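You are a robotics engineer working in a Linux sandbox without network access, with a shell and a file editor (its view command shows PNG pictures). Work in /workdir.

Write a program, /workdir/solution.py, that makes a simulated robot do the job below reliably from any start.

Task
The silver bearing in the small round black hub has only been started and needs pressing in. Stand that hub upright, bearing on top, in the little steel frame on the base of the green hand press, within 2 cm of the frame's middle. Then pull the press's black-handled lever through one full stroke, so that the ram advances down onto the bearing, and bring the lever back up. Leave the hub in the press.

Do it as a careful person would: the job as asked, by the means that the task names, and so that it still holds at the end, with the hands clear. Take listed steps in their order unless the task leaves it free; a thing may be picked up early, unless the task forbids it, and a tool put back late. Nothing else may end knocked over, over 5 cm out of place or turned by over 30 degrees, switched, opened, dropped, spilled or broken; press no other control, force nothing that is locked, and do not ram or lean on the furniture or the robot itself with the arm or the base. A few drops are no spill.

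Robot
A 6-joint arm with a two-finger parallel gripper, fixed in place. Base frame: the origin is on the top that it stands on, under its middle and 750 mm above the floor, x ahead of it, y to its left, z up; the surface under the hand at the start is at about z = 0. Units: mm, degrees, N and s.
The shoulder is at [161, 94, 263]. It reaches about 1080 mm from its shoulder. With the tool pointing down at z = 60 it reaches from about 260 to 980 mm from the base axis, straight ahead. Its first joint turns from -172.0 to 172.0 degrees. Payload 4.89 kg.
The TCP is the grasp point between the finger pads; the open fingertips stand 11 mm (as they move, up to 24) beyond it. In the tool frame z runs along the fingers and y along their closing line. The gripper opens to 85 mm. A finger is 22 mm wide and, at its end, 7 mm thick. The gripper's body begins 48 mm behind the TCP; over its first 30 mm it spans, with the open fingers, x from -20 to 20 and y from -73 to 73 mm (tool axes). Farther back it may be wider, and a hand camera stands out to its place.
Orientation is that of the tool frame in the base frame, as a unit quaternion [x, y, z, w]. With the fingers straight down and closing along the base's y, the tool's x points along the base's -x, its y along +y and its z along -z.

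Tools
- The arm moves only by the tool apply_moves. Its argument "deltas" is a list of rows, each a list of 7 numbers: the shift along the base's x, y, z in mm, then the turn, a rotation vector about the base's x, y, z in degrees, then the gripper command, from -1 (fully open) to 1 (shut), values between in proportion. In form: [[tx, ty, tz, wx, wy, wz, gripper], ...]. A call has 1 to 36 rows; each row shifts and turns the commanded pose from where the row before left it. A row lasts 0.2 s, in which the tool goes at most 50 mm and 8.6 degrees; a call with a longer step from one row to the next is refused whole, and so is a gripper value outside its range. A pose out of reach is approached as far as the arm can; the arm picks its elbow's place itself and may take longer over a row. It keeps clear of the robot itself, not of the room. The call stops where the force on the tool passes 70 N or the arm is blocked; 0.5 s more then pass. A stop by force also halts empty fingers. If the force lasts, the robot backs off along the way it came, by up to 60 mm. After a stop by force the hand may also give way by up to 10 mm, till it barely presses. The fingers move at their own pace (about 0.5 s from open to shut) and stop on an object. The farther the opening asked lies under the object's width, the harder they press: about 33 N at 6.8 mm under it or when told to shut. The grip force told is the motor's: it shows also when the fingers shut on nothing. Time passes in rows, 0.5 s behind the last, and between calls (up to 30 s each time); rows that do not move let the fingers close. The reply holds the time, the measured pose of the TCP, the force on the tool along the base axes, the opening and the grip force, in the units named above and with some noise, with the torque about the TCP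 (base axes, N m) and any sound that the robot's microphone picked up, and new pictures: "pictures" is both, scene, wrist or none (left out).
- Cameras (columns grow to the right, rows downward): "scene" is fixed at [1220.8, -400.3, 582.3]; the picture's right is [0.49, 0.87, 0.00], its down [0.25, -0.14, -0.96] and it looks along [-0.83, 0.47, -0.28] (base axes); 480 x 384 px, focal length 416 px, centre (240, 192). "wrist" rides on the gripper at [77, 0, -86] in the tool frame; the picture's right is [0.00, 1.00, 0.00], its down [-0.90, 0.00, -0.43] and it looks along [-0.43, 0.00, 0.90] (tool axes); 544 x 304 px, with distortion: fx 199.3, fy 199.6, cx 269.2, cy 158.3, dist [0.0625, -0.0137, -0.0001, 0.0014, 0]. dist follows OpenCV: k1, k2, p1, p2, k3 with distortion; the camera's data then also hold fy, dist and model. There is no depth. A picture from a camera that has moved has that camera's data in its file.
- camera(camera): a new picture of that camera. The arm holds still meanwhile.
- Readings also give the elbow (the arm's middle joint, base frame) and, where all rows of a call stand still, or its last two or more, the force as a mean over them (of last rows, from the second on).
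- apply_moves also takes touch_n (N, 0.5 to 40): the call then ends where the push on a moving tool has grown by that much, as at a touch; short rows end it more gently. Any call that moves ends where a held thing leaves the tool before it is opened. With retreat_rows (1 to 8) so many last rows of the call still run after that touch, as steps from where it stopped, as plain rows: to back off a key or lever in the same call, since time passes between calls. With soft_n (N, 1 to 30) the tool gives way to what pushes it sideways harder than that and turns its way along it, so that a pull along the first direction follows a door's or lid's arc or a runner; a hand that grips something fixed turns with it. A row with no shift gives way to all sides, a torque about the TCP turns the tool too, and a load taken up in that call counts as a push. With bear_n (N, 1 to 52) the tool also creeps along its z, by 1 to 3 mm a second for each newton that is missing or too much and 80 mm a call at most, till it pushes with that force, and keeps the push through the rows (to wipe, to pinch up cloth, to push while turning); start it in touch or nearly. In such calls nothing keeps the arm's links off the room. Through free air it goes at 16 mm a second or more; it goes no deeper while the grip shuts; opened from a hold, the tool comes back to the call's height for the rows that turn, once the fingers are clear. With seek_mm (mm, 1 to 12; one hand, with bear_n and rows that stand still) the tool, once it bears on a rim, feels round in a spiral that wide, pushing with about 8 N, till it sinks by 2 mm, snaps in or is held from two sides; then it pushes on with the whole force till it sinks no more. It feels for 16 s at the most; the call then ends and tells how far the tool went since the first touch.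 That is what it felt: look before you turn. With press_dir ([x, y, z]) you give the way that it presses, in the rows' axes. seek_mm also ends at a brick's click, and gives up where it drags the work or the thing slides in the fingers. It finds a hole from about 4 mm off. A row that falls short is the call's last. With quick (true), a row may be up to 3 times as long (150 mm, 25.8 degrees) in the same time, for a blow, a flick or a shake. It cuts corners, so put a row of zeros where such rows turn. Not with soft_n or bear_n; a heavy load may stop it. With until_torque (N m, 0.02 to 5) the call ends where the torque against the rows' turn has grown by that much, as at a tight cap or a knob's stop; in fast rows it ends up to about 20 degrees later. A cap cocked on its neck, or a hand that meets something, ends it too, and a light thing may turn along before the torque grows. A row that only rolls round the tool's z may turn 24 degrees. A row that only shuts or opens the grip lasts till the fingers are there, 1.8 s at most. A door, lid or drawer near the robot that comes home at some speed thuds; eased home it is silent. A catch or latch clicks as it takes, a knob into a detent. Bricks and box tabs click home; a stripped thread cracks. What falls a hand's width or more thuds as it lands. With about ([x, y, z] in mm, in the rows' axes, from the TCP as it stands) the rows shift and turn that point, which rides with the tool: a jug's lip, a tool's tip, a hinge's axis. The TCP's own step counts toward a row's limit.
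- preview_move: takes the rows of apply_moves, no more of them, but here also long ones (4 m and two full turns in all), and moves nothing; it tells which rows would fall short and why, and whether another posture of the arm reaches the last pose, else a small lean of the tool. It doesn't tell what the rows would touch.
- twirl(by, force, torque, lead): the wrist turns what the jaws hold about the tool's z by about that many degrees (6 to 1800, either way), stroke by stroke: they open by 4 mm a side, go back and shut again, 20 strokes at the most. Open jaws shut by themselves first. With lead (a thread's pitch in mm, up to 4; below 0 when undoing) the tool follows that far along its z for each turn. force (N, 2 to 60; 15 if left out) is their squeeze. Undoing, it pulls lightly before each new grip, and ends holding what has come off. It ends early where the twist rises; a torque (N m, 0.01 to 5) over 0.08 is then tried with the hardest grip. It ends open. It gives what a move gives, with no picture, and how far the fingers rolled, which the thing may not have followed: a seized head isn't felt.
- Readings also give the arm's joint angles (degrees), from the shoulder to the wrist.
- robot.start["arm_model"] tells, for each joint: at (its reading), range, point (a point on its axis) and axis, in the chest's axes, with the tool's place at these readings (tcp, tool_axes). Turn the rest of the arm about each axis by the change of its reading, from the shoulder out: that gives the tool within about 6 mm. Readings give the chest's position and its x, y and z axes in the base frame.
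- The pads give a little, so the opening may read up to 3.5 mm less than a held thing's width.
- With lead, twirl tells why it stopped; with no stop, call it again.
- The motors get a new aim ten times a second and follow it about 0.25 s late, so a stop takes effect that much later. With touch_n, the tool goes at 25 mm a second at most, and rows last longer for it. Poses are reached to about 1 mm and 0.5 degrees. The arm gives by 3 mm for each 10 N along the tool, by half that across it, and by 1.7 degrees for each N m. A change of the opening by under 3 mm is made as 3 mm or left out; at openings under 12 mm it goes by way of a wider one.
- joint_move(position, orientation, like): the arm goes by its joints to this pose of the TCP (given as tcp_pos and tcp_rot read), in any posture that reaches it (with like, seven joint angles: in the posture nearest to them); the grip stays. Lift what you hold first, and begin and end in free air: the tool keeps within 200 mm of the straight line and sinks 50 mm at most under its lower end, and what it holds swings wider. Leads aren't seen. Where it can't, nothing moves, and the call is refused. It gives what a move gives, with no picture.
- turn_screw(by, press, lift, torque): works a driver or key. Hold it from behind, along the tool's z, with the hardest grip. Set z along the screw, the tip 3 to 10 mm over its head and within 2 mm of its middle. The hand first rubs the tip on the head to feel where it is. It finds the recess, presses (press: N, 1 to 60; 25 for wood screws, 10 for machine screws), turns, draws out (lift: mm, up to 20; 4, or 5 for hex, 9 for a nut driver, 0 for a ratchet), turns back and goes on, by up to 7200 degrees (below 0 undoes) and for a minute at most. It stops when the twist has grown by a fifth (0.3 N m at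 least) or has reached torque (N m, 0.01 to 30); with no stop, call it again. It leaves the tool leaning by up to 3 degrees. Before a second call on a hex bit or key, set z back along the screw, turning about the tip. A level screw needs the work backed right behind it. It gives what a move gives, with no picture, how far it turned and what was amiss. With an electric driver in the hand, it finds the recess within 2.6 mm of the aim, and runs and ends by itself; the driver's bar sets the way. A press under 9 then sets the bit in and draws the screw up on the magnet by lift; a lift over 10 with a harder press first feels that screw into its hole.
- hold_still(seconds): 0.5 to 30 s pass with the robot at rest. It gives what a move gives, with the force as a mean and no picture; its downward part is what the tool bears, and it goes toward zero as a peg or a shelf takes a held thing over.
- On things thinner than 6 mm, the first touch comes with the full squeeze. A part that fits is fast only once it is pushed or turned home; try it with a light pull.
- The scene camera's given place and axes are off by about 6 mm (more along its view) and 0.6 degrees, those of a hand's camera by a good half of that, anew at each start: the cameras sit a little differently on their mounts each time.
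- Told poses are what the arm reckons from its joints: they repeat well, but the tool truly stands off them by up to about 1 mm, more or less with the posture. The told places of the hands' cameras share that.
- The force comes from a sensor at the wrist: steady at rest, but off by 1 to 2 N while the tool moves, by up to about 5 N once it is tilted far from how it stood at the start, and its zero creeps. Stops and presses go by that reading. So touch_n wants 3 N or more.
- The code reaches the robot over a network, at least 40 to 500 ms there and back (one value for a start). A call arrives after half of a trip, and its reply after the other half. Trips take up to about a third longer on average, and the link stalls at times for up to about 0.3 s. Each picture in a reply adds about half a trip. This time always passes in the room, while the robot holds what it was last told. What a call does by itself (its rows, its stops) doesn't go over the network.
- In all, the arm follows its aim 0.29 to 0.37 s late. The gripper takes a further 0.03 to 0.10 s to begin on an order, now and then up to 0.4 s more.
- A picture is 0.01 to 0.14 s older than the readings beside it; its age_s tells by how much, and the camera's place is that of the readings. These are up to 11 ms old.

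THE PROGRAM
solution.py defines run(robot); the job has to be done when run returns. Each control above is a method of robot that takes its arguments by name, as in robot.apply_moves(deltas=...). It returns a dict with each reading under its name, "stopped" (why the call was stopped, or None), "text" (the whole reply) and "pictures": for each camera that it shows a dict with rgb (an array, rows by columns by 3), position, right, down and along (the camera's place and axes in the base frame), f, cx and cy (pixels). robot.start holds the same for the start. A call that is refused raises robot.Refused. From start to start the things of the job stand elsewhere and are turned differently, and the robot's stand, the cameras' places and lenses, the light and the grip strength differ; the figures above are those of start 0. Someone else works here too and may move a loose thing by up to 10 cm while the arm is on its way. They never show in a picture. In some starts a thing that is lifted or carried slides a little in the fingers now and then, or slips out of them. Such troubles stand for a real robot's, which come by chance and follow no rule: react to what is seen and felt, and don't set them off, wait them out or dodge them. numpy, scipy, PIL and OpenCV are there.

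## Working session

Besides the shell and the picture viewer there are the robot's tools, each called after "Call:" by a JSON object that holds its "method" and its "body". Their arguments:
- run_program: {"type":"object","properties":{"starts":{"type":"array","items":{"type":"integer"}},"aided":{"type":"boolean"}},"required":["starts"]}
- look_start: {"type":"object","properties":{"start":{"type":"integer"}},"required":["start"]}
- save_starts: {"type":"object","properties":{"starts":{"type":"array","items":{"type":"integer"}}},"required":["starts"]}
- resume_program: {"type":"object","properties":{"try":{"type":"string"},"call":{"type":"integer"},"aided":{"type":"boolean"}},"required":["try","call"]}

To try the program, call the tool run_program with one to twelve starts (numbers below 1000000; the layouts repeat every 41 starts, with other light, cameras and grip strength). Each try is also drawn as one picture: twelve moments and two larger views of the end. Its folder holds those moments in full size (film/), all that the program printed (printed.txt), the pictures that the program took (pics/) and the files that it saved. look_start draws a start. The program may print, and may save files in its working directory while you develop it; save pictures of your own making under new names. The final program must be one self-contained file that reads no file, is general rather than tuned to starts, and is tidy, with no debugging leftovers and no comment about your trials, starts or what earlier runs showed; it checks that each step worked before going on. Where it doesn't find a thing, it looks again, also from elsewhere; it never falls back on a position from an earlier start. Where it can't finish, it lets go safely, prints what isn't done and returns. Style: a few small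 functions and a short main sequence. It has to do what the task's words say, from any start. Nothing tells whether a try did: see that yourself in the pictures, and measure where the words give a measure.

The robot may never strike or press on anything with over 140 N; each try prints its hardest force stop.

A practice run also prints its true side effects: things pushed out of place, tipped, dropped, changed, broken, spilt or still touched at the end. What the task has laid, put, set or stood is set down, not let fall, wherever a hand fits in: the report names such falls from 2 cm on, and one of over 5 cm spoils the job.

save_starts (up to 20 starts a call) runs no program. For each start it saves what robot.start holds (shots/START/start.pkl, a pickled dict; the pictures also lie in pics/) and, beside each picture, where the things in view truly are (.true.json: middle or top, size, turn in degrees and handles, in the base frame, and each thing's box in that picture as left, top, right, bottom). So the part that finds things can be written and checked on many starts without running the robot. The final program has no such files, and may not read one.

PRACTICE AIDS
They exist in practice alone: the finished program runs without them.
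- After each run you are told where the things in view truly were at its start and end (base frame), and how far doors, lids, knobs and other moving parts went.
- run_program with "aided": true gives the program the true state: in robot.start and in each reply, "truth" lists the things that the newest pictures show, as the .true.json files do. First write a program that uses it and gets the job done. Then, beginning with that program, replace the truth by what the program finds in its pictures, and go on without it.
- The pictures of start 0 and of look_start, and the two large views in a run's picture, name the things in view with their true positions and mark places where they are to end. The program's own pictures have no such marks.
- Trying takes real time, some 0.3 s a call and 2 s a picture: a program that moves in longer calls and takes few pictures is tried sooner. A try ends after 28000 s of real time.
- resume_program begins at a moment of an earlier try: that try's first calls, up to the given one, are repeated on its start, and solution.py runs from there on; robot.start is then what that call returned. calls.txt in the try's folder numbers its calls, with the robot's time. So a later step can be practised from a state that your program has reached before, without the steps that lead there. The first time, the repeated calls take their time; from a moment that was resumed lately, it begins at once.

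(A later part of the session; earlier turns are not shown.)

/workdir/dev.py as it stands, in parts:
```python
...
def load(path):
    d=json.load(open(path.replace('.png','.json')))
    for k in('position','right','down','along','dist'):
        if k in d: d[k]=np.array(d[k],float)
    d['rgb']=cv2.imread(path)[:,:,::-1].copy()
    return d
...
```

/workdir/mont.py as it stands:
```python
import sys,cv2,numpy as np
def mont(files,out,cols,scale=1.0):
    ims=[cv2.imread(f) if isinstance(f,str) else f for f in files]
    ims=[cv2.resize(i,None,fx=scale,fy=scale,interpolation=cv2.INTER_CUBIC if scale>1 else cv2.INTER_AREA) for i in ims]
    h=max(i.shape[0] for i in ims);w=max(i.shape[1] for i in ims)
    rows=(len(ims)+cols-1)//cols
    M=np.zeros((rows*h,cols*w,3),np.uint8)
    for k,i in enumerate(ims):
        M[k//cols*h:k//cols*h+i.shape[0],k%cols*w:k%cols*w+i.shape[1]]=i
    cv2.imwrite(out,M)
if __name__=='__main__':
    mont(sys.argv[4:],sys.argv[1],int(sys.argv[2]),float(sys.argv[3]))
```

```bash
cd /workdir
cat > p1.py <<'E'
import cv2
import numpy as np
from scipy import ndimage, optimize
from scipy.spatial.transform import Rotation as Rot

def turn(angle):
    return Rot.from_euler("z", angle, degrees=True).as_matrix()

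def lattice(*axes):
    return np.stack(np.meshgrid(*axes, indexing="ij"), -1).astype(float)

def fill(boxes, step):
    return np.concatenate([lattice(*[np.linspace(a, b, int(np.ceil((b - a) / step)) + 1) for a, b in box]).reshape(-1, 3) for box in boxes])

def project(pic, points):
    d = np.asarray(points, np.float32) - np.float32(pic["position"])
    z = np.maximum(d @ np.float32(pic["along"]), 1.0)
    x, y = (np.clip(d @ np.float32(pic[k]) / z, -1.6, 1.6) for k in ("right", "down"))
    k1, k2, p1, p2, k3 = map(float, pic.get("dist", np.zeros(5)))
    r = x * x + y * y
    g = 1 + r * (k1 + r * (k2 + r * k3)) + 2 * p1 * y + 2 * p2 * x
    return pic["cx"] + pic["f"] * (x * g + p2 * r), pic["cy"] + pic.get("fy", pic["f"]) * (y * g + p1 * r)

def sample(pic, layer, points):
    col, row = project(pic, points)
    return cv2.remap(layer, np.float32(col), np.float32(row), cv2.INTER_LINEAR, borderValue=(np.nan,) * 4)

def balanced(rgb):
    rgb = np.float32(rgb) + 1
    soft = cv2.blur(rgb, (5, 5))
    return rgb / np.median(soft / soft.mean(2, keepdims=True), (0, 1))

GREEN = [((-60, 125), (-48, 48), (20, 24)), ((57, 113), (-23, 23), (40, 195)), ((-20, 45), (-25, 25), (140, 195))]
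E
cat >> dev.py <<'E'
from scipy.spatial.transform import Rotation as Rot
def true(s):
    th={}
    for c in('scene','wrist'):
        for t in json.load(open(f'shots/{s}/pics/000_{c}.true.json'))['things']: th[t['name']]=t
    A=th['press anvil']
    return np.array([*A['top'][:2],0.]),A['yaw']+90,np.array([*th['red-dot spindle hub']['centre'][:2],0.])
E
python3 - <<'E'
from dev import load,true,mont
from p1 import *
ims=[]
for s in range(30):
    A,yaw,H=true(s)
    P=(fill(GREEN,12)@turn(yaw).T+A)[None]
    o=[]
    for c in('scene','wrist'):
        p=load(f'shots/{s}/pics/000_{c}.png'); b=cv2.blur(balanced(p['rgb']),(3,3))+4
        v=np.log(sample(p,b,P)[0])
        o+=[np.nanpercentile(v[:,1]-v[:,0],[25,50,90]).round(2),np.nanpercentile(v[:,1]-v[:,2],[25,50,90]).round(2)]
        L=np.log(b);a=L[...,1]-L[...,0];bb=L[...,1]-L[...,2]
        m=(a>.15)&(bb>.35*a)&(bb<1.2*a)
        if s in(2,5,10,13,27,29):
            im=p['rgb'][:,:,::-1].copy();im[m]=(255,0,255);ims.append(im)
    if s%3==0: print(s,*o)
mont(ims,'tmp/a.jpg',4,.7)
E
```

```text
0 [0.24 0.36 0.52] [0.08 0.22 0.28] [0.23 0.28 0.39] [0.08 0.12 0.19]
3 [0.28 0.4  0.54] [0.08 0.16 0.24] [0.18 0.25 0.34] [0.11 0.15 0.19]
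6 [0.24 0.37 0.52] [0.08 0.17 0.23] [0.19 0.26 0.37] [0.07 0.11 0.16]
9 [0.22 0.35 0.47] [0.11 0.23 0.28] [0.21 0.26 0.35] [0.11 0.14 0.2 ]
12 [0.17 0.32 0.48] [0.12 0.22 0.28] [0.21 0.27 0.37] [0.11 0.15 0.2 ]
15 [0.16 0.37 0.52] [0.01 0.1  0.22] [0.29 0.35 0.45] [0.15 0.2  0.27]
18 [0.17 0.31 0.48] [0.06 0.16 0.23] [0.25 0.31 0.43] [0.11 0.15 0.24]
21 [0.29 0.35 0.45] [0.14 0.24 0.31] [0.2  0.28 0.43] [0.11 0.16 0.23]
24 [0.19 0.31 0.49] [0.05 0.14 0.28] [0.21 0.27 0.38] [0.1  0.14 0.21]
27 [0.24 0.32 0.46] [0.11 0.22 0.33] [0.27 0.34 0.46] [0.13 0.18 0.27]
```

View /workdir/tmp/a.jpg

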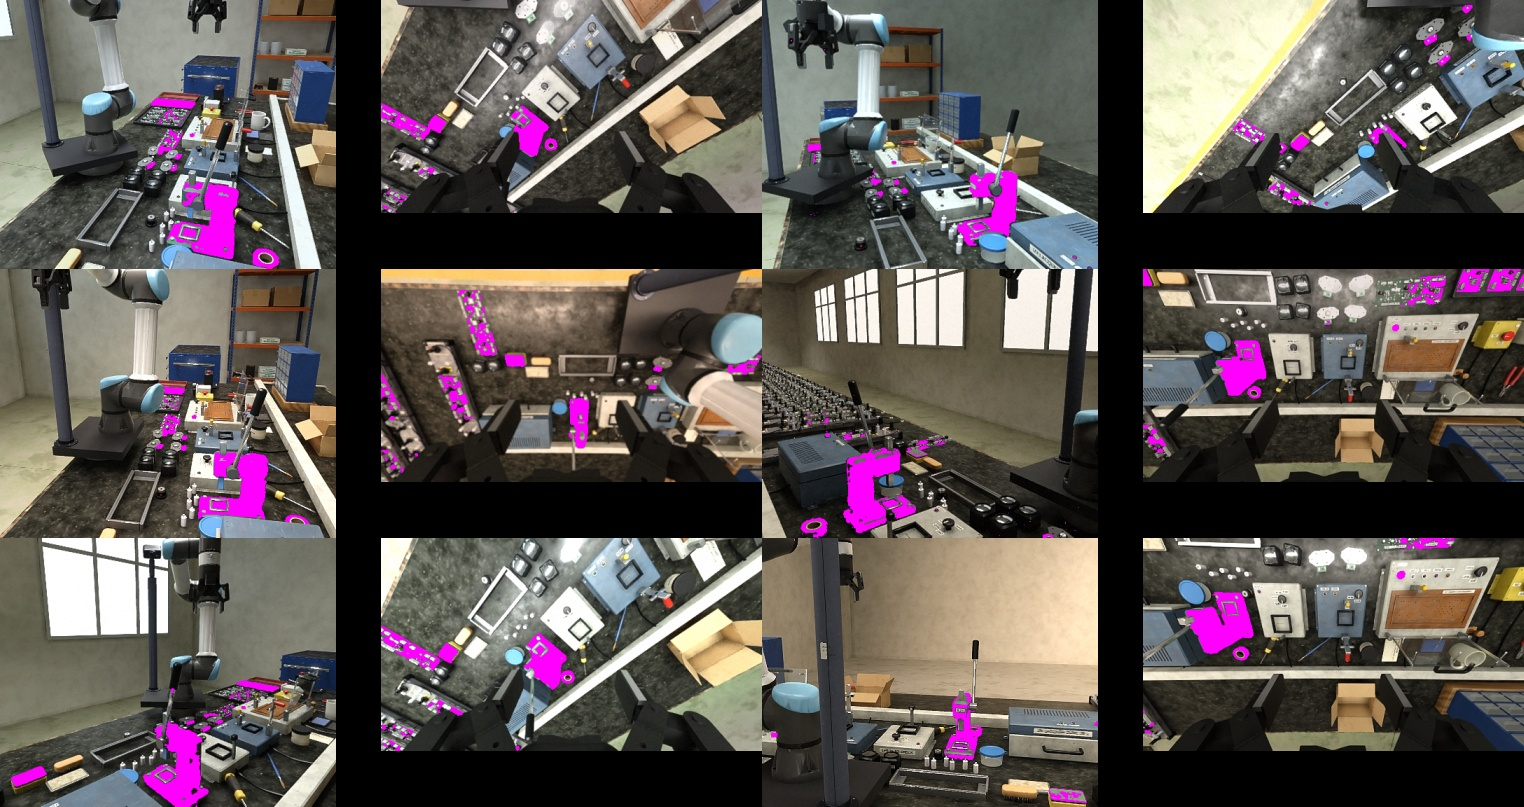

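Call:
{"method": "save_starts", "body": {"starts": [41,46,87,100,109,128,207,415,428,437,4105,4108,4112,41013,41022,410005,410018,410026,820002,820029]}}

```text
shots/41: start.pkl, pics/000_scene.true.json, pics/000_wrist.true.json
shots/46: start.pkl, pics/000_scene.true.json, pics/000_wrist.true.json
shots/87: start.pkl, pics/000_scene.true.json, pics/000_wrist.true.json
shots/100: start.pkl, pics/000_scene.true.json, pics/000_wrist.true.json
shots/109: start.pkl, pics/000_scene.true.json, pics/000_wrist.true.json
shots/128: start.pkl, pics/000_scene.true.json, pics/000_wrist.true.json
shots/207: start.pkl, pics/000_scene.true.json, pics/000_wrist.true.json
shots/415: start.pkl, pics/000_scene.true.json, pics/000_wrist.true.json
shots/428: start.pkl, pics/000_scene.true.json, pics/000_wrist.true.json
shots/437: start.pkl, pics/000_scene.true.json, pics/000_wrist.true.json
shots/4105: start.pkl, pics/000_scene.true.json, pics/000_wrist.true.json
shots/4108: start.pkl, pics/000_scene.true.json, pics/000_wrist.true.json
shots/4112: start.pkl, pics/000_scene.true.json, pics/000_wrist.true.json
shots/41013: start.pkl, pics/000_scene.true.json, pics/000_wrist.true.json
shots/41022: start.pkl, pics/000_scene.true.json, pics/000_wrist.true.json
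shots/410005: start.pkl, pics/000_scene.true.json, pics/000_wrist.true.json
shots/410018: start.pkl, pics/000_scene.true.json, pics/000_wrist.true.json
shots/410026: start.pkl, pics/000_scene.true.json, pics/000_wrist.true.json
shots/820002: start.pkl, pics/000_scene.true.json, pics/000_wrist.true.json
shots/820029: start.pkl, pics/000_scene.true.json, pics/000_wrist.true.json
```

```bash
cd /workdir; cat >> p1.py <<'E'

def green_mask(pic):
    r, g, b = cv2.split(np.log(cv2.blur(balanced(pic["rgb"]), (3, 3)) + 4))
    return np.float32((g - r > 0.15) & (g - b > 0.3 * (g - r)) & (g - b < 1.2 * (g - r)))

def guess_press(pics):
    masks = [cv2.blur(green_mask(pic), (3, 3)) for pic in pics]
    def best(shape, poses, count):
        c, s = np.cos(np.radians(poses[:, 2:])), np.sin(np.radians(poses[:, 2:]))
        u, v, z = shape.T
        points = np.stack([poses[:, :1] + c * u - s * v, poses[:, 1:2] + s * u + c * v, z + 0 * c], -1)
        share = np.mean([np.nan_to_num(sample(pic, mask, points)).mean(1) for pic, mask in zip(pics, masks)], 0)
        return poses[np.argsort(-share)[:count]], share.max()
    column = np.array([85.0, 0, 0])
    poses, _ = best(fill(GREEN[1:2], 30) - column, lattice(np.arange(-100, 1100, 12), np.arange(-1000, 1000, 12), [0]).reshape(-1, 3), 150)
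    poses = (poses[:, None] + lattice([0], [0], np.arange(-180, 180, 10))[0]).reshape(-1, 3)
    poses, _ = best(fill(GREEN, 20) - column, poses, 1)
    near = np.arange(-12, 13, 2)
    (pose,), share = best(fill(GREEN, 15) - column, poses + lattice(near, near, near).reshape(-1, 3), 1)
    return np.array([*pose[:2], 0]) - turn(pose[2]) @ column, pose[2], share
E
python3 - <<'E'
from dev import load,true,mont,glob,pickle
from p1 import *
import time
out=[];seen=set()
for s in sorted(int(p.split('/')[1]) for p in glob.glob('shots/*')):
    A,yaw,H=true(s);t=time.time()
    d=pickle.load(open(f'shots/{s}/start.pkl','rb'))
    a,y,sh=guess_press(list(d['pictures'].values()))
    w=d['pictures']['wrist'];seen.add((w['f'],w['rgb'].shape,d['pictures']['scene']['rgb'].shape,tuple(np.round(Rot.from_quat(d['tcp_rot']).inv().apply(w['position']-d['tcp_pos'])/3))))
    out.append(f"{s}:{np.linalg.norm(a-A):.0f}mm {y-yaw:.0f}d {sh:.2f}"+(f" dH{np.abs(H-true(s%41)[2]).max():.0f}" if s>40 else ''))
print(' | '.join(out),time.time()-t,seen)
E
```

```text
0:4mm 1d 0.77 | 1:3mm 2d 0.81 | 2:86mm -75d 0.85 | 3:5mm 0d 0.73 | 4:6mm -1d 0.78 | 5:10mm 1d 0.44 | 6:6mm 1d 0.77 | 7:5mm 0d 0.78 | 8:7mm 1d 0.85 | 9:3mm 2d 0.82 | 10:1mm 2d 0.81 | 11:8mm -3d 0.68 | 12:5mm 2d 0.81 | 13:7mm -2d 0.90 | 14:11mm -1d 0.71 | 15:103mm -176d 0.70 | 16:2mm 0d 0.88 | 17:10mm -1d 0.68 | 18:13mm 1d 0.81 | 19:20mm 0d 0.80 | 20:4mm 2d 0.86 | 21:4mm 2d 0.86 | 22:15mm 2d 0.92 | 23:11mm -2d 0.83 | 24:13mm 2d 0.81 | 25:3mm -2d 0.77 | 26:8mm 4d 0.87 | 27:29mm -27d 0.90 | 28:4mm -1d 0.87 | 29:8mm 2d 0.82 | 41:20mm -7d 0.58 dH0 | 46:3mm -3d 0.72 dH1 | 87:9mm -27d 0.55 dH1 | 100:9mm -9d 0.81 dH0 | 109:16mm 1d 0.85 dH0 | 128:1mm -1d 0.89 dH1 | 207:25mm -17d 0.87 dH0 | 415:63mm -175d 0.60 dH1 | 428:4mm 1d 0.82 dH0 | 437:7mm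 -3d 0.78 dH0 | 4105:33mm -27d 0.91 dH1 | 4108:7mm 1d 0.78 dH0 | 4112:2mm 0d 0.85 dH0 | 41013:6mm 6d 0.78 dH0 | 41022:7mm 0d 0.85 dH0 | 410005:7mm -7d 0.81 dH1 | 410018:2mm -1d 0.82 dH0 | 410026:10mm 0d 0.80 dH0 | 820002:2mm -5d 0.89 dH0 | 820029:4mm 0d 0.85 dH0 0.20913028717041016 {(199.3, (304, 544, 3), (384, 480, 3), (np.float64(25.0), np.float64(-0.0), np.float64(-29.0))), (199.3, (304, 544, 3), (384, 480, 3), (np.float64(26.0), np.float64(0.0), np.float64(-29.0)))}
```

```bash
cd /workdir; python3 - <<'E'
s=open('p1.py').read()
s=s[:s.index('def guess_press')]+'''
def guess_press(pics):
    masks = [cv2.blur(green_mask(pic), (3, 3)) for pic in pics]
    column = np.array([85.0, 0, 0])

    def share(boxes, poses):
        c, s = np.cos(np.radians(poses[:, 2:])), np.sin(np.radians(poses[:, 2:]))
        u, v, z = (fill(boxes, 22) - column).T
        points = np.stack([poses[:, :1] + c * u - s * v, poses[:, 1:2] + s * u + c * v, z + 0 * c], -1)
        return np.mean([np.nan_to_num(sample(pic, mask, points)).mean(1) for pic, mask in zip(pics, masks)], 0)

    poses = lattice(np.arange(-100, 1100, 12), np.arange(-1000, 1000, 12), [0]).reshape(-1, 3)
    poses = poses[np.argsort(-share(GREEN[1:2], poses))[:200]]
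    near = np.arange(-12, 13, 2)
    for steps in (lattice([0], [0], np.arange(-180, 180, 10)), lattice(near, near, near)):
        poses = (poses[:, None] + steps.reshape(-1, 3)).reshape(-1, 3)
        sc=share(GREEN, poses) - 0.6 * share(AROUND, poses)
        poses = poses[[np.argmax(sc)]]
    x, y, yaw = poses[0]
    return np.array([x, y, 0]) - turn(yaw) @ column, yaw, sc.max()
AROUND=[((-85, 150), (v, v), (12, 12)) for v in (-72, 72)] + [((u, u), (-72, 72), (12, 12)) for u in (-85, 150)]

def greenness(pic):
    r, g, b = cv2.split(balanced(pic["rgb"]))
    return MODE(r,g,b)
MODE=lambda r,g,b:(g-(2*r+b)/3)

def peak(score):
    i, j = np.unravel_index(np.argmax(score[1:-1, 1:-1]), np.subtract(score.shape, 2))
    i, j = i + 1, j + 1
    shift = [0.5 * (a - c) / min(a - 2 * b + c, -1e-9) for a, b, c in (score[i - 1:i + 2, j], score[i, j - 1:j + 2])]
    return np.array([i, j]) + np.clip(shift, -1, 1), score[i, j]

def see_frame(pic, A, yaw, reach):
    span = np.arange(-34.0, 35)
    ring = np.abs(lattice(span, span)).max(-1)
    template = cv2.GaussianBlur(np.float32(np.clip(np.abs(ring - 25.3) - 2.3,0,1)), (0, 0), 1.2)
    span = np.arange(-34.0 - reach, 35 + reach)
    view = sample(pic, greenness(pic), lattice(span, span, [ZF])[:, :, 0] @ turn(yaw).T + A)
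    at, score = peak(cv2.matchTemplate(np.nan_to_num(view), template, cv2.TM_CCOEFF_NORMED))
    return A + turn(yaw) @ [*(at - reach), ZF], score
ZF=33

def remount(pic, error):
    axes = np.array([pic["right"], pic["down"], pic["along"]])
    right, down, along = Rot.from_rotvec(error[3:], degrees=True).as_matrix() @ axes
    return dict(pic, position=pic["position"] + error[:3] @ axes, right=right, down=down, along=along)

def fit_mount(seen):
    def miss(x):
        out = []
        for pic, point in seen:
            true = remount(pic, x[2:])
            a, b = ([np.dot(q - p["position"], p[k]) for k in ("right", "down", "along")] for p, q in ((pic, point), (true, [*x[:2], ZF])))
            out.append((a / np.linalg.norm(a) - b / np.linalg.norm(b)) / 0.002)
        return np.concatenate(out + [x[2:5] / 2.5, x[5:] / 0.4])
    fit = optimize.least_squares(miss, [*seen[0][1][:2], 0, 0, 0, 0, 0, 0], loss="soft_l1", f_scale=2)
    return np.array([*fit.x[:2], 0]), fit.x[2:], fit.fun
'''
open('p1.py','w').write(s)
E
python3 - <<'E'
from dev import load,true,mont,glob,pickle
from p1 import *
import p1
np.set_printoptions(suppress=True,precision=2,linewidth=200)
out=[]
for s in sorted(int(p.split('/')[1]) for p in glob.glob('shots/*')):
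    A,yaw,H=true(s)
    d=pickle.load(open(f'shots/{s}/start.pkl','rb'))
    a,y,sh=guess_press(list(d['pictures'].values()))
    if np.linalg.norm(a-A)>14 or abs(y-yaw)>5: out.append(f"{s}:{np.linalg.norm(a-A):.0f}mm {y-yaw:.0f}d {sh:.2f}")
print(' | '.join(out))
S=[0,5,8,10,12,16,19,22,24,27]
D={s:[load(f) for f in sorted(glob.glob(f'runs/006_start{s}/pics/*wrist.png'))] for s in S}
for name,m in dict(lin=lambda r,g,b:(g-(2*r+b)/3),norm=lambda r,g,b:(g-(2*r+b)/3)/(g+20)).items():
  p1.MODE=m
  for zf in(31,32,33):
    p1.ZF=zf;E=[];M=[];R=[];SC=[]
    for s in S:
        A,yaw,H=true(s)
        r=[(p,*see_frame(p,A,yaw,12)) for p in D[s][1:6]]
        a,e,f=fit_mount([(p,q) for p,q,sc in r])
        E.append((turn(yaw).T@(a-A))[:2]);M.append(e);R.append(np.std(f[:-6]));SC.append([x[2] for x in r])
    print(name,zf,'err',np.mean(E,0),np.std(E,0),'mount',np.mean(M,0),np.std(M,0),'res',np.mean(R).round(2),np.min(SC,0))
E
```

```text
5:10mm 9d 0.37 | 13:14mm -6d 0.74 | 15:5mm 8d 0.57 | 19:14mm 0d 0.68 | 21:7mm 6d 0.77 | 23:5mm 12d 0.68 | 26:9mm 8d 0.77 | 41:27mm 1d 0.48 | 87:11mm -23d 0.48 | 109:18mm 1d 0.72 | 415:77mm -183d 0.54 | 410005:5mm -7d 0.66 | 410018:24mm 1d 0.66
lin 31 err [-0.66 -0.17] [0.49 0.61] mount [ 0.71 -0.35 -1.41  0.07 -0.14 -0.09] [1.26 1.75 1.12 0.14 0.21 0.05] res 0.48 [0.78 0.84 0.87 0.85 0.84]
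lin 32 err [-1.13 -0.16] [0.5 0.6] mount [ 0.73 -0.44 -2.16  0.09 -0.12 -0.16] [1.26 1.75 1.11 0.14 0.21 0.05] res 0.7 [0.78 0.85 0.86 0.84 0.83]
lin 33 err [-1.63 -0.15] [0.51 0.59] mount [ 0.76 -0.52 -2.83  0.1  -0.1  -0.23] [1.27 1.75 1.1  0.14 0.21 0.05] res 0.96 [0.78 0.84 0.85 0.82 0.82]
norm 31 err [-0.53 -0.22] [0.51 0.6 ] mount [ 0.72 -0.24 -0.69  0.05 -0.16 -0.02] [1.28 1.75 1.12 0.14 0.22 0.05] res 0.37 [0.79 0.86 0.88 0.86 0.84]
norm 32 err [-1.   -0.21] [0.52 0.6 ] mount [ 0.74 -0.35 -1.46  0.07 -0.14 -0.1 ] [1.27 1.75 1.13 0.14 0.21 0.05] res 0.53 [0.79 0.87 0.86 0.84 0.84]
norm 33 err [-1.49 -0.2 ] [0.52 0.59] mount [ 0.77 -0.45 -2.2   0.08 -0.12 -0.17] [1.27 1.75 1.09 0.14 0.21 0.05] res 0.76 [0.79 0.87 0.86 0.82 0.83]
```

```bash
cd /workdir; cat >> p1.py <<'E'
ZF=30
MODE=lambda r,g,b:(g-(2*r+b)/3)/(g+20)
def fingertip(width):
    return 24 - 13 * (width / 85) ** 3

def finger_boxes(width):
    y, tip = width / 2, fingertip(width)
    one = [((-11, 11), (y, y + 7), (tip - 6, tip)), ((-11, 11), (y, y + 14), (tip - 34, tip - 6)),
           ((-19, 19), (y, y + 29), (-45, tip - 34)), ((-20, 20), (0, max(66, y + 30)), (-90, -45))]
    return one + [(bx, (-b, -a), bz) for bx, (a, b), bz in one]

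def hand_mask(pic,width=85):
    c=dict(pic,position=np.array([77,0,-86.]),right=np.array([0,1.,0]),down=np.array([-.902,0,-.432]),along=np.array([-.432,0,.902]))
    m=np.zeros(pic['rgb'].shape[:2],np.uint8)
    for b in finger_boxes(width):
        cv2.fillConvexPoly(m,cv2.convexHull(np.int32(np.stack(project(c,fill([b],10)),-1))),1)
    return cv2.dilate(m,np.ones((15,15),np.uint8))>0

def calib(s,A,yaw):
    from dev import load,glob
    D=[load(f) for f in sorted(glob.glob(f'runs/006_start{s}/pics/*wrist.png'))][1:]
    r=[(p,*see_frame(p,A,yaw,12)) for p in D]
    a,e,f=fit_mount([(p,q) for p,q,sc in r if sc>.7])
    out=[]
    for p in D:
        if all(np.linalg.norm(p['position']-q['position'])>20 for q in out): out.append(remount(p,e))
    m=hand_mask(out[0])
    for p in out:p['hand']=m
    return out,a
E
cat > st.py <<'E'
from dev import load,true,mont,glob,pickle
from p1 import *
import time,warnings
warnings.simplefilter('ignore')
def texture(p):
    g=np.log(np.float32(p['rgb']).mean(2)+15)
    t=cv2.GaussianBlur(g,(0,0),.7)-cv2.GaussianBlur(g,(0,0),1.8)
    t=t/np.sqrt(cv2.GaussianBlur(t*t,(0,0),1.5)+.008**2)
    t[p['hand']]=np.nan
    return t
U,V=np.arange(-440,160,2),np.arange(-340,300,2)
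def volume(pics,A,yaw,zs):
    G=lattice(U,V,[0])[:,:,0]@turn(yaw).T+A
    T=[texture(p) for p in pics]
    vol=[]
    for z in zs:
        W=np.array([sample(p,t,G+[0,0,z]) for p,t in zip(pics,T)])
        n=np.isfinite(W).sum(0).astype(np.float32);W=np.nan_to_num(W)
        s2=(W*W).sum(0)
        B=lambda x:cv2.GaussianBlur(x,(0,0),1.6)
        vol.append(B(W.sum(0)**2-s2)/(B((n-1)*s2)+3))
    return np.array(vol)
if __name__=='__main__':
  ims=[];im2=[]
  for s in(0,10,22,27):
    A,yaw,H=true(s);pics,A=calib(s,A,yaw);t=time.time()
    zs=np.arange(0,100,3)
    vol=volume(pics,A,yaw,zs)
    h=zs[vol.argmax(0)];c=vol.max(0)
    im=cv2.applyColorMap(np.uint8(h*2.55),cv2.COLORMAP_TURBO);im[c<.25]=255
    ims.append(im);im2.append(cv2.applyColorMap(np.uint8(np.clip(vol[0],0,1)*255),cv2.COLORMAP_BONE));print(len(pics),time.time()-t)
  mont(ims+im2,'tmp/a.png',4,1.5)
E
python3 st.py
```

```text
16 1.1491165161132812
14 0.9272193908691406
14 0.954268217086792
17 1.0939581394195557
```

View /workdir/tmp/a.png

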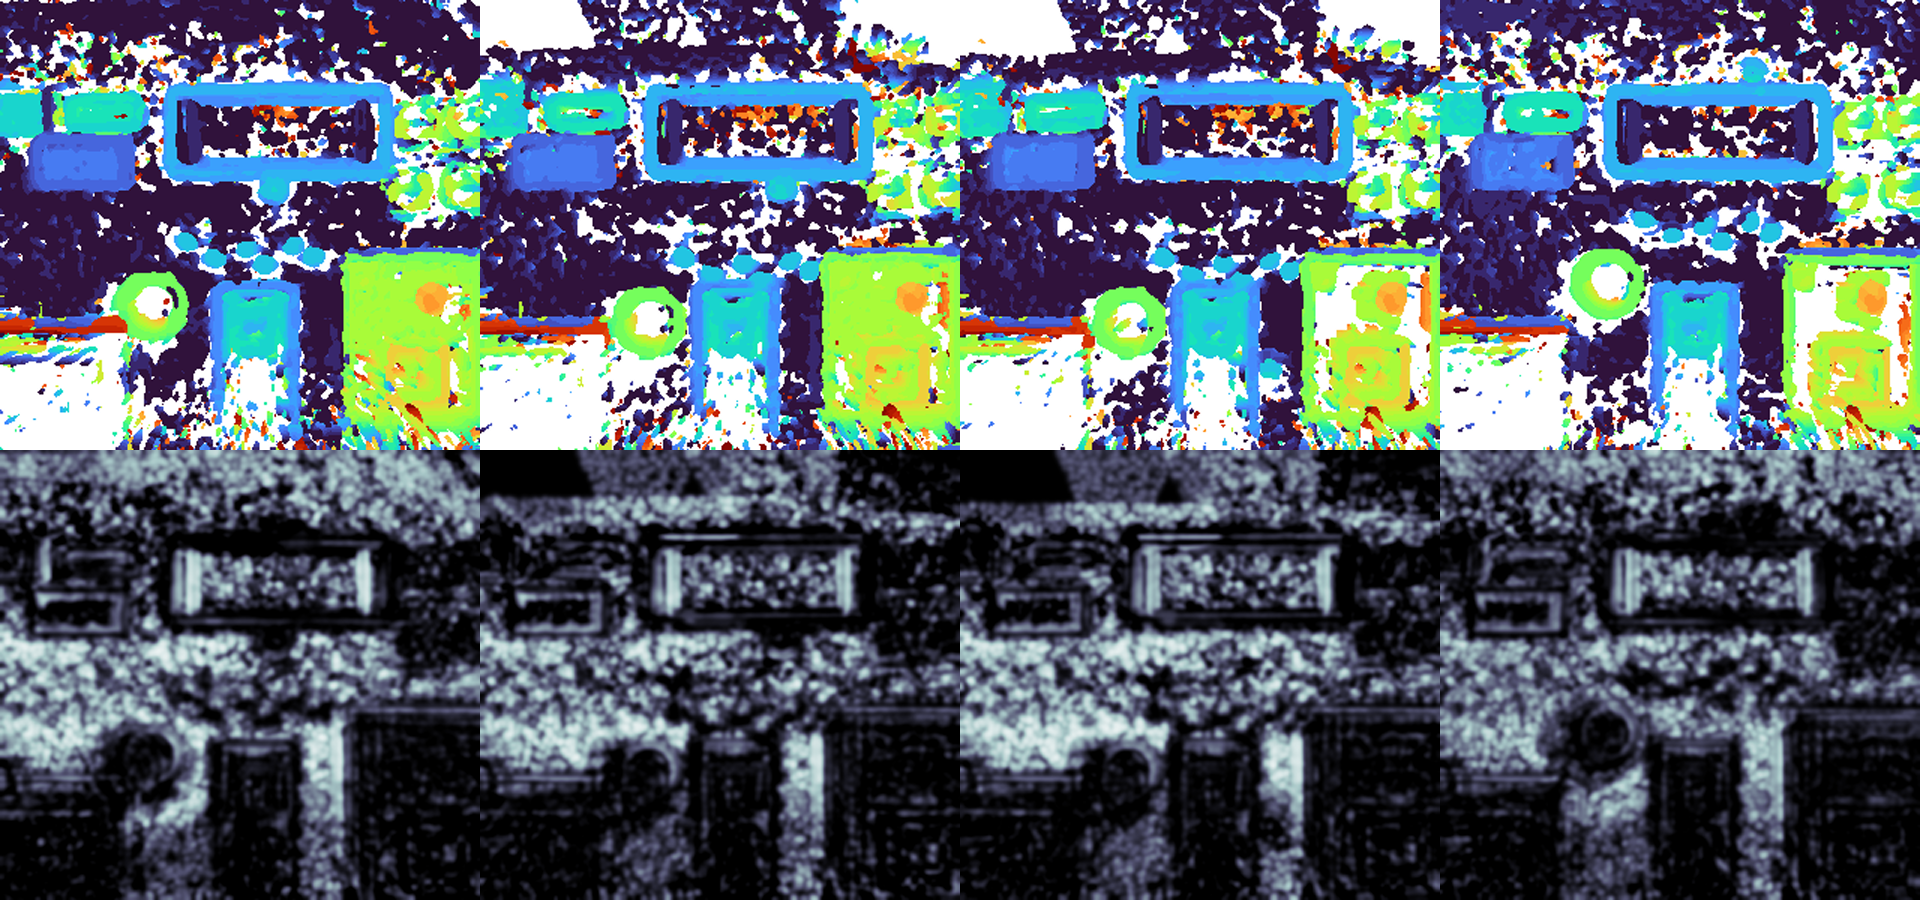

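```bash
cd /workdir; cat > st2.py <<'E'
from st import *
def smooth(cost,p1=.08,p2=.7):
    total=np.zeros_like(cost)
    for axis in(1,2):
        for way in(1,-1):
            lines,sums=np.moveaxis(cost,axis,0)[::way],np.moveaxis(total,axis,0)[::way]
            run=np.zeros_like(lines[0])
            for line,out in zip(lines,sums):
                run=run-run.min(0)
                run=line+np.minimum(np.minimum(run,ndimage.minimum_filter1d(run,3,0)+p1),p2)
                out+=run
    return total
def bearing_template(step):
    span=np.arange(-15,15.1,step)
    r=np.linalg.norm(lattice(span,span),axis=-1)
    return np.float32(np.interp(r,[2.5,5,9.8,12.2],[.35,1,1,0]))
def bearing_scores(pics,A,yaw,z,step=1.5):
    G=lattice(np.arange(-440,160,step),np.arange(-340,300,step),[z])[:,:,0]@turn(yaw).T+A
    T=bearing_template(step);k=len(T)
    tot=0;n=0
    for p in pics:
        g=np.sqrt(np.float32(p['rgb']).min(2));g[p['hand']]=np.nan
        v=sample(p,g,G);ok=cv2.erode(np.uint8(np.isfinite(v)),np.ones((k,k)))[k//2:-(k//2),k//2:-(k//2)]
        tot=tot+ok*cv2.matchTemplate(np.nan_to_num(v),T,cv2.TM_CCOEFF_NORMED).clip(0,1)**2;n=n+ok
    return np.sqrt(tot/np.maximum(n,4)),G[k//2:-(k//2),k//2:-(k//2)]
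ims=[]
for s in(0,5,8,10,12,16,19,22,24,27):
    A,yaw,H=true(s);pics,A=calib(s,A,yaw);t=time.time()
    zs=np.arange(0,150,3)
    if s not in(5,19):
        vol=volume(pics,A,yaw,zs);vol[0]+=.04
        h=zs[smooth(-vol).argmin(0)]
        h=cv2.erode(np.uint8(h),cv2.getStructuringElement(cv2.MORPH_ELLIPSE,(5,5)))
        ims.append(cv2.applyColorMap(np.uint8(np.clip(h*2.,0,255)),cv2.COLORMAP_TURBO))
    o=[]
    for z in(29,41,54,75):
        sc,G=bearing_scores(pics,A,yaw,z)
        d=np.linalg.norm(G[...,:2]-H[:2],axis=-1)
        if z==29:o.append(f'hub {sc[d<4].max():.2f} err {d.flat[sc.argmax()]:.1f}')
        sc[d<25]=0;o.append(f'z{z} other {sc.max():.2f} {(turn(yaw).T@(G.reshape(-1,3)[sc.argmax()]-A)).round()[:2]}')
    print(s,*o)
mont(ims,'tmp/a.png',4,1.4)
E
python3 st2.py
```

```text
0 hub 0.90 err 1.1 z29 other 0.70 [-102.  -52.] z41 other 0.68 [-188.  209.] z54 other 0.55 [-281.  272.] z75 other 0.45 [-335. -298.]
5 hub 0.86 err 0.4 z29 other 0.65 [-101.  -67.] z41 other 0.63 [-282.  284.] z54 other 0.61 [-282.  274.] z75 other 0.43 [-288.  262.]
8 hub 0.84 err 1.1 z29 other 0.71 [-132.   98.] z41 other 0.65 [-188.  209.] z54 other 0.60 [-275.  205.] z75 other 0.46 [-335. -297.]
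10 hub 0.89 err 1.3 z29 other 0.73 [-102.  -67.] z41 other 0.66 [-188.  209.] z54 other 0.57 [-275.  203.] z75 other 0.43 [ -10. -187.]
12 hub 0.89 err 0.5 z29 other 0.76 [-132.  -31.] z41 other 0.62 [-186.  210.] z54 other 0.55 [-185.  194.] z75 other 0.45 [ -10. -199.]
16 hub 0.91 err 0.8 z29 other 0.64 [-134.  -31.] z41 other 0.63 [-188.  209.] z54 other 0.56 [-275.  203.] z75 other 0.44 [ -11. -193.]
19 hub 0.89 err 1.8 z29 other 0.69 [-110.   34.] z41 other 0.58 [-186.  210.] z54 other 0.56 [-185.  196.] z75 other 0.46 [ -10. -198.]
22 hub 0.78 err 0.9 z29 other 0.69 [-102.  -67.] z41 other 0.63 [-188.  209.] z54 other 0.57 [-275.  203.] z75 other 0.44 [ -11. -184.]
24 hub 0.89 err 1.1 z29 other 0.66 [-132.  -31.] z41 other 0.60 [-186.  209.] z54 other 0.55 [-185.  194.] z75 other 0.44 [ -10. -193.]
27 hub 0.83 err 0.7 z29 other 0.68 [-124.   32.] z41 other 0.65 [-189.  209.] z54 other 0.61 [-284.  274.] z75 other 0.47 [-341.   41.]
```

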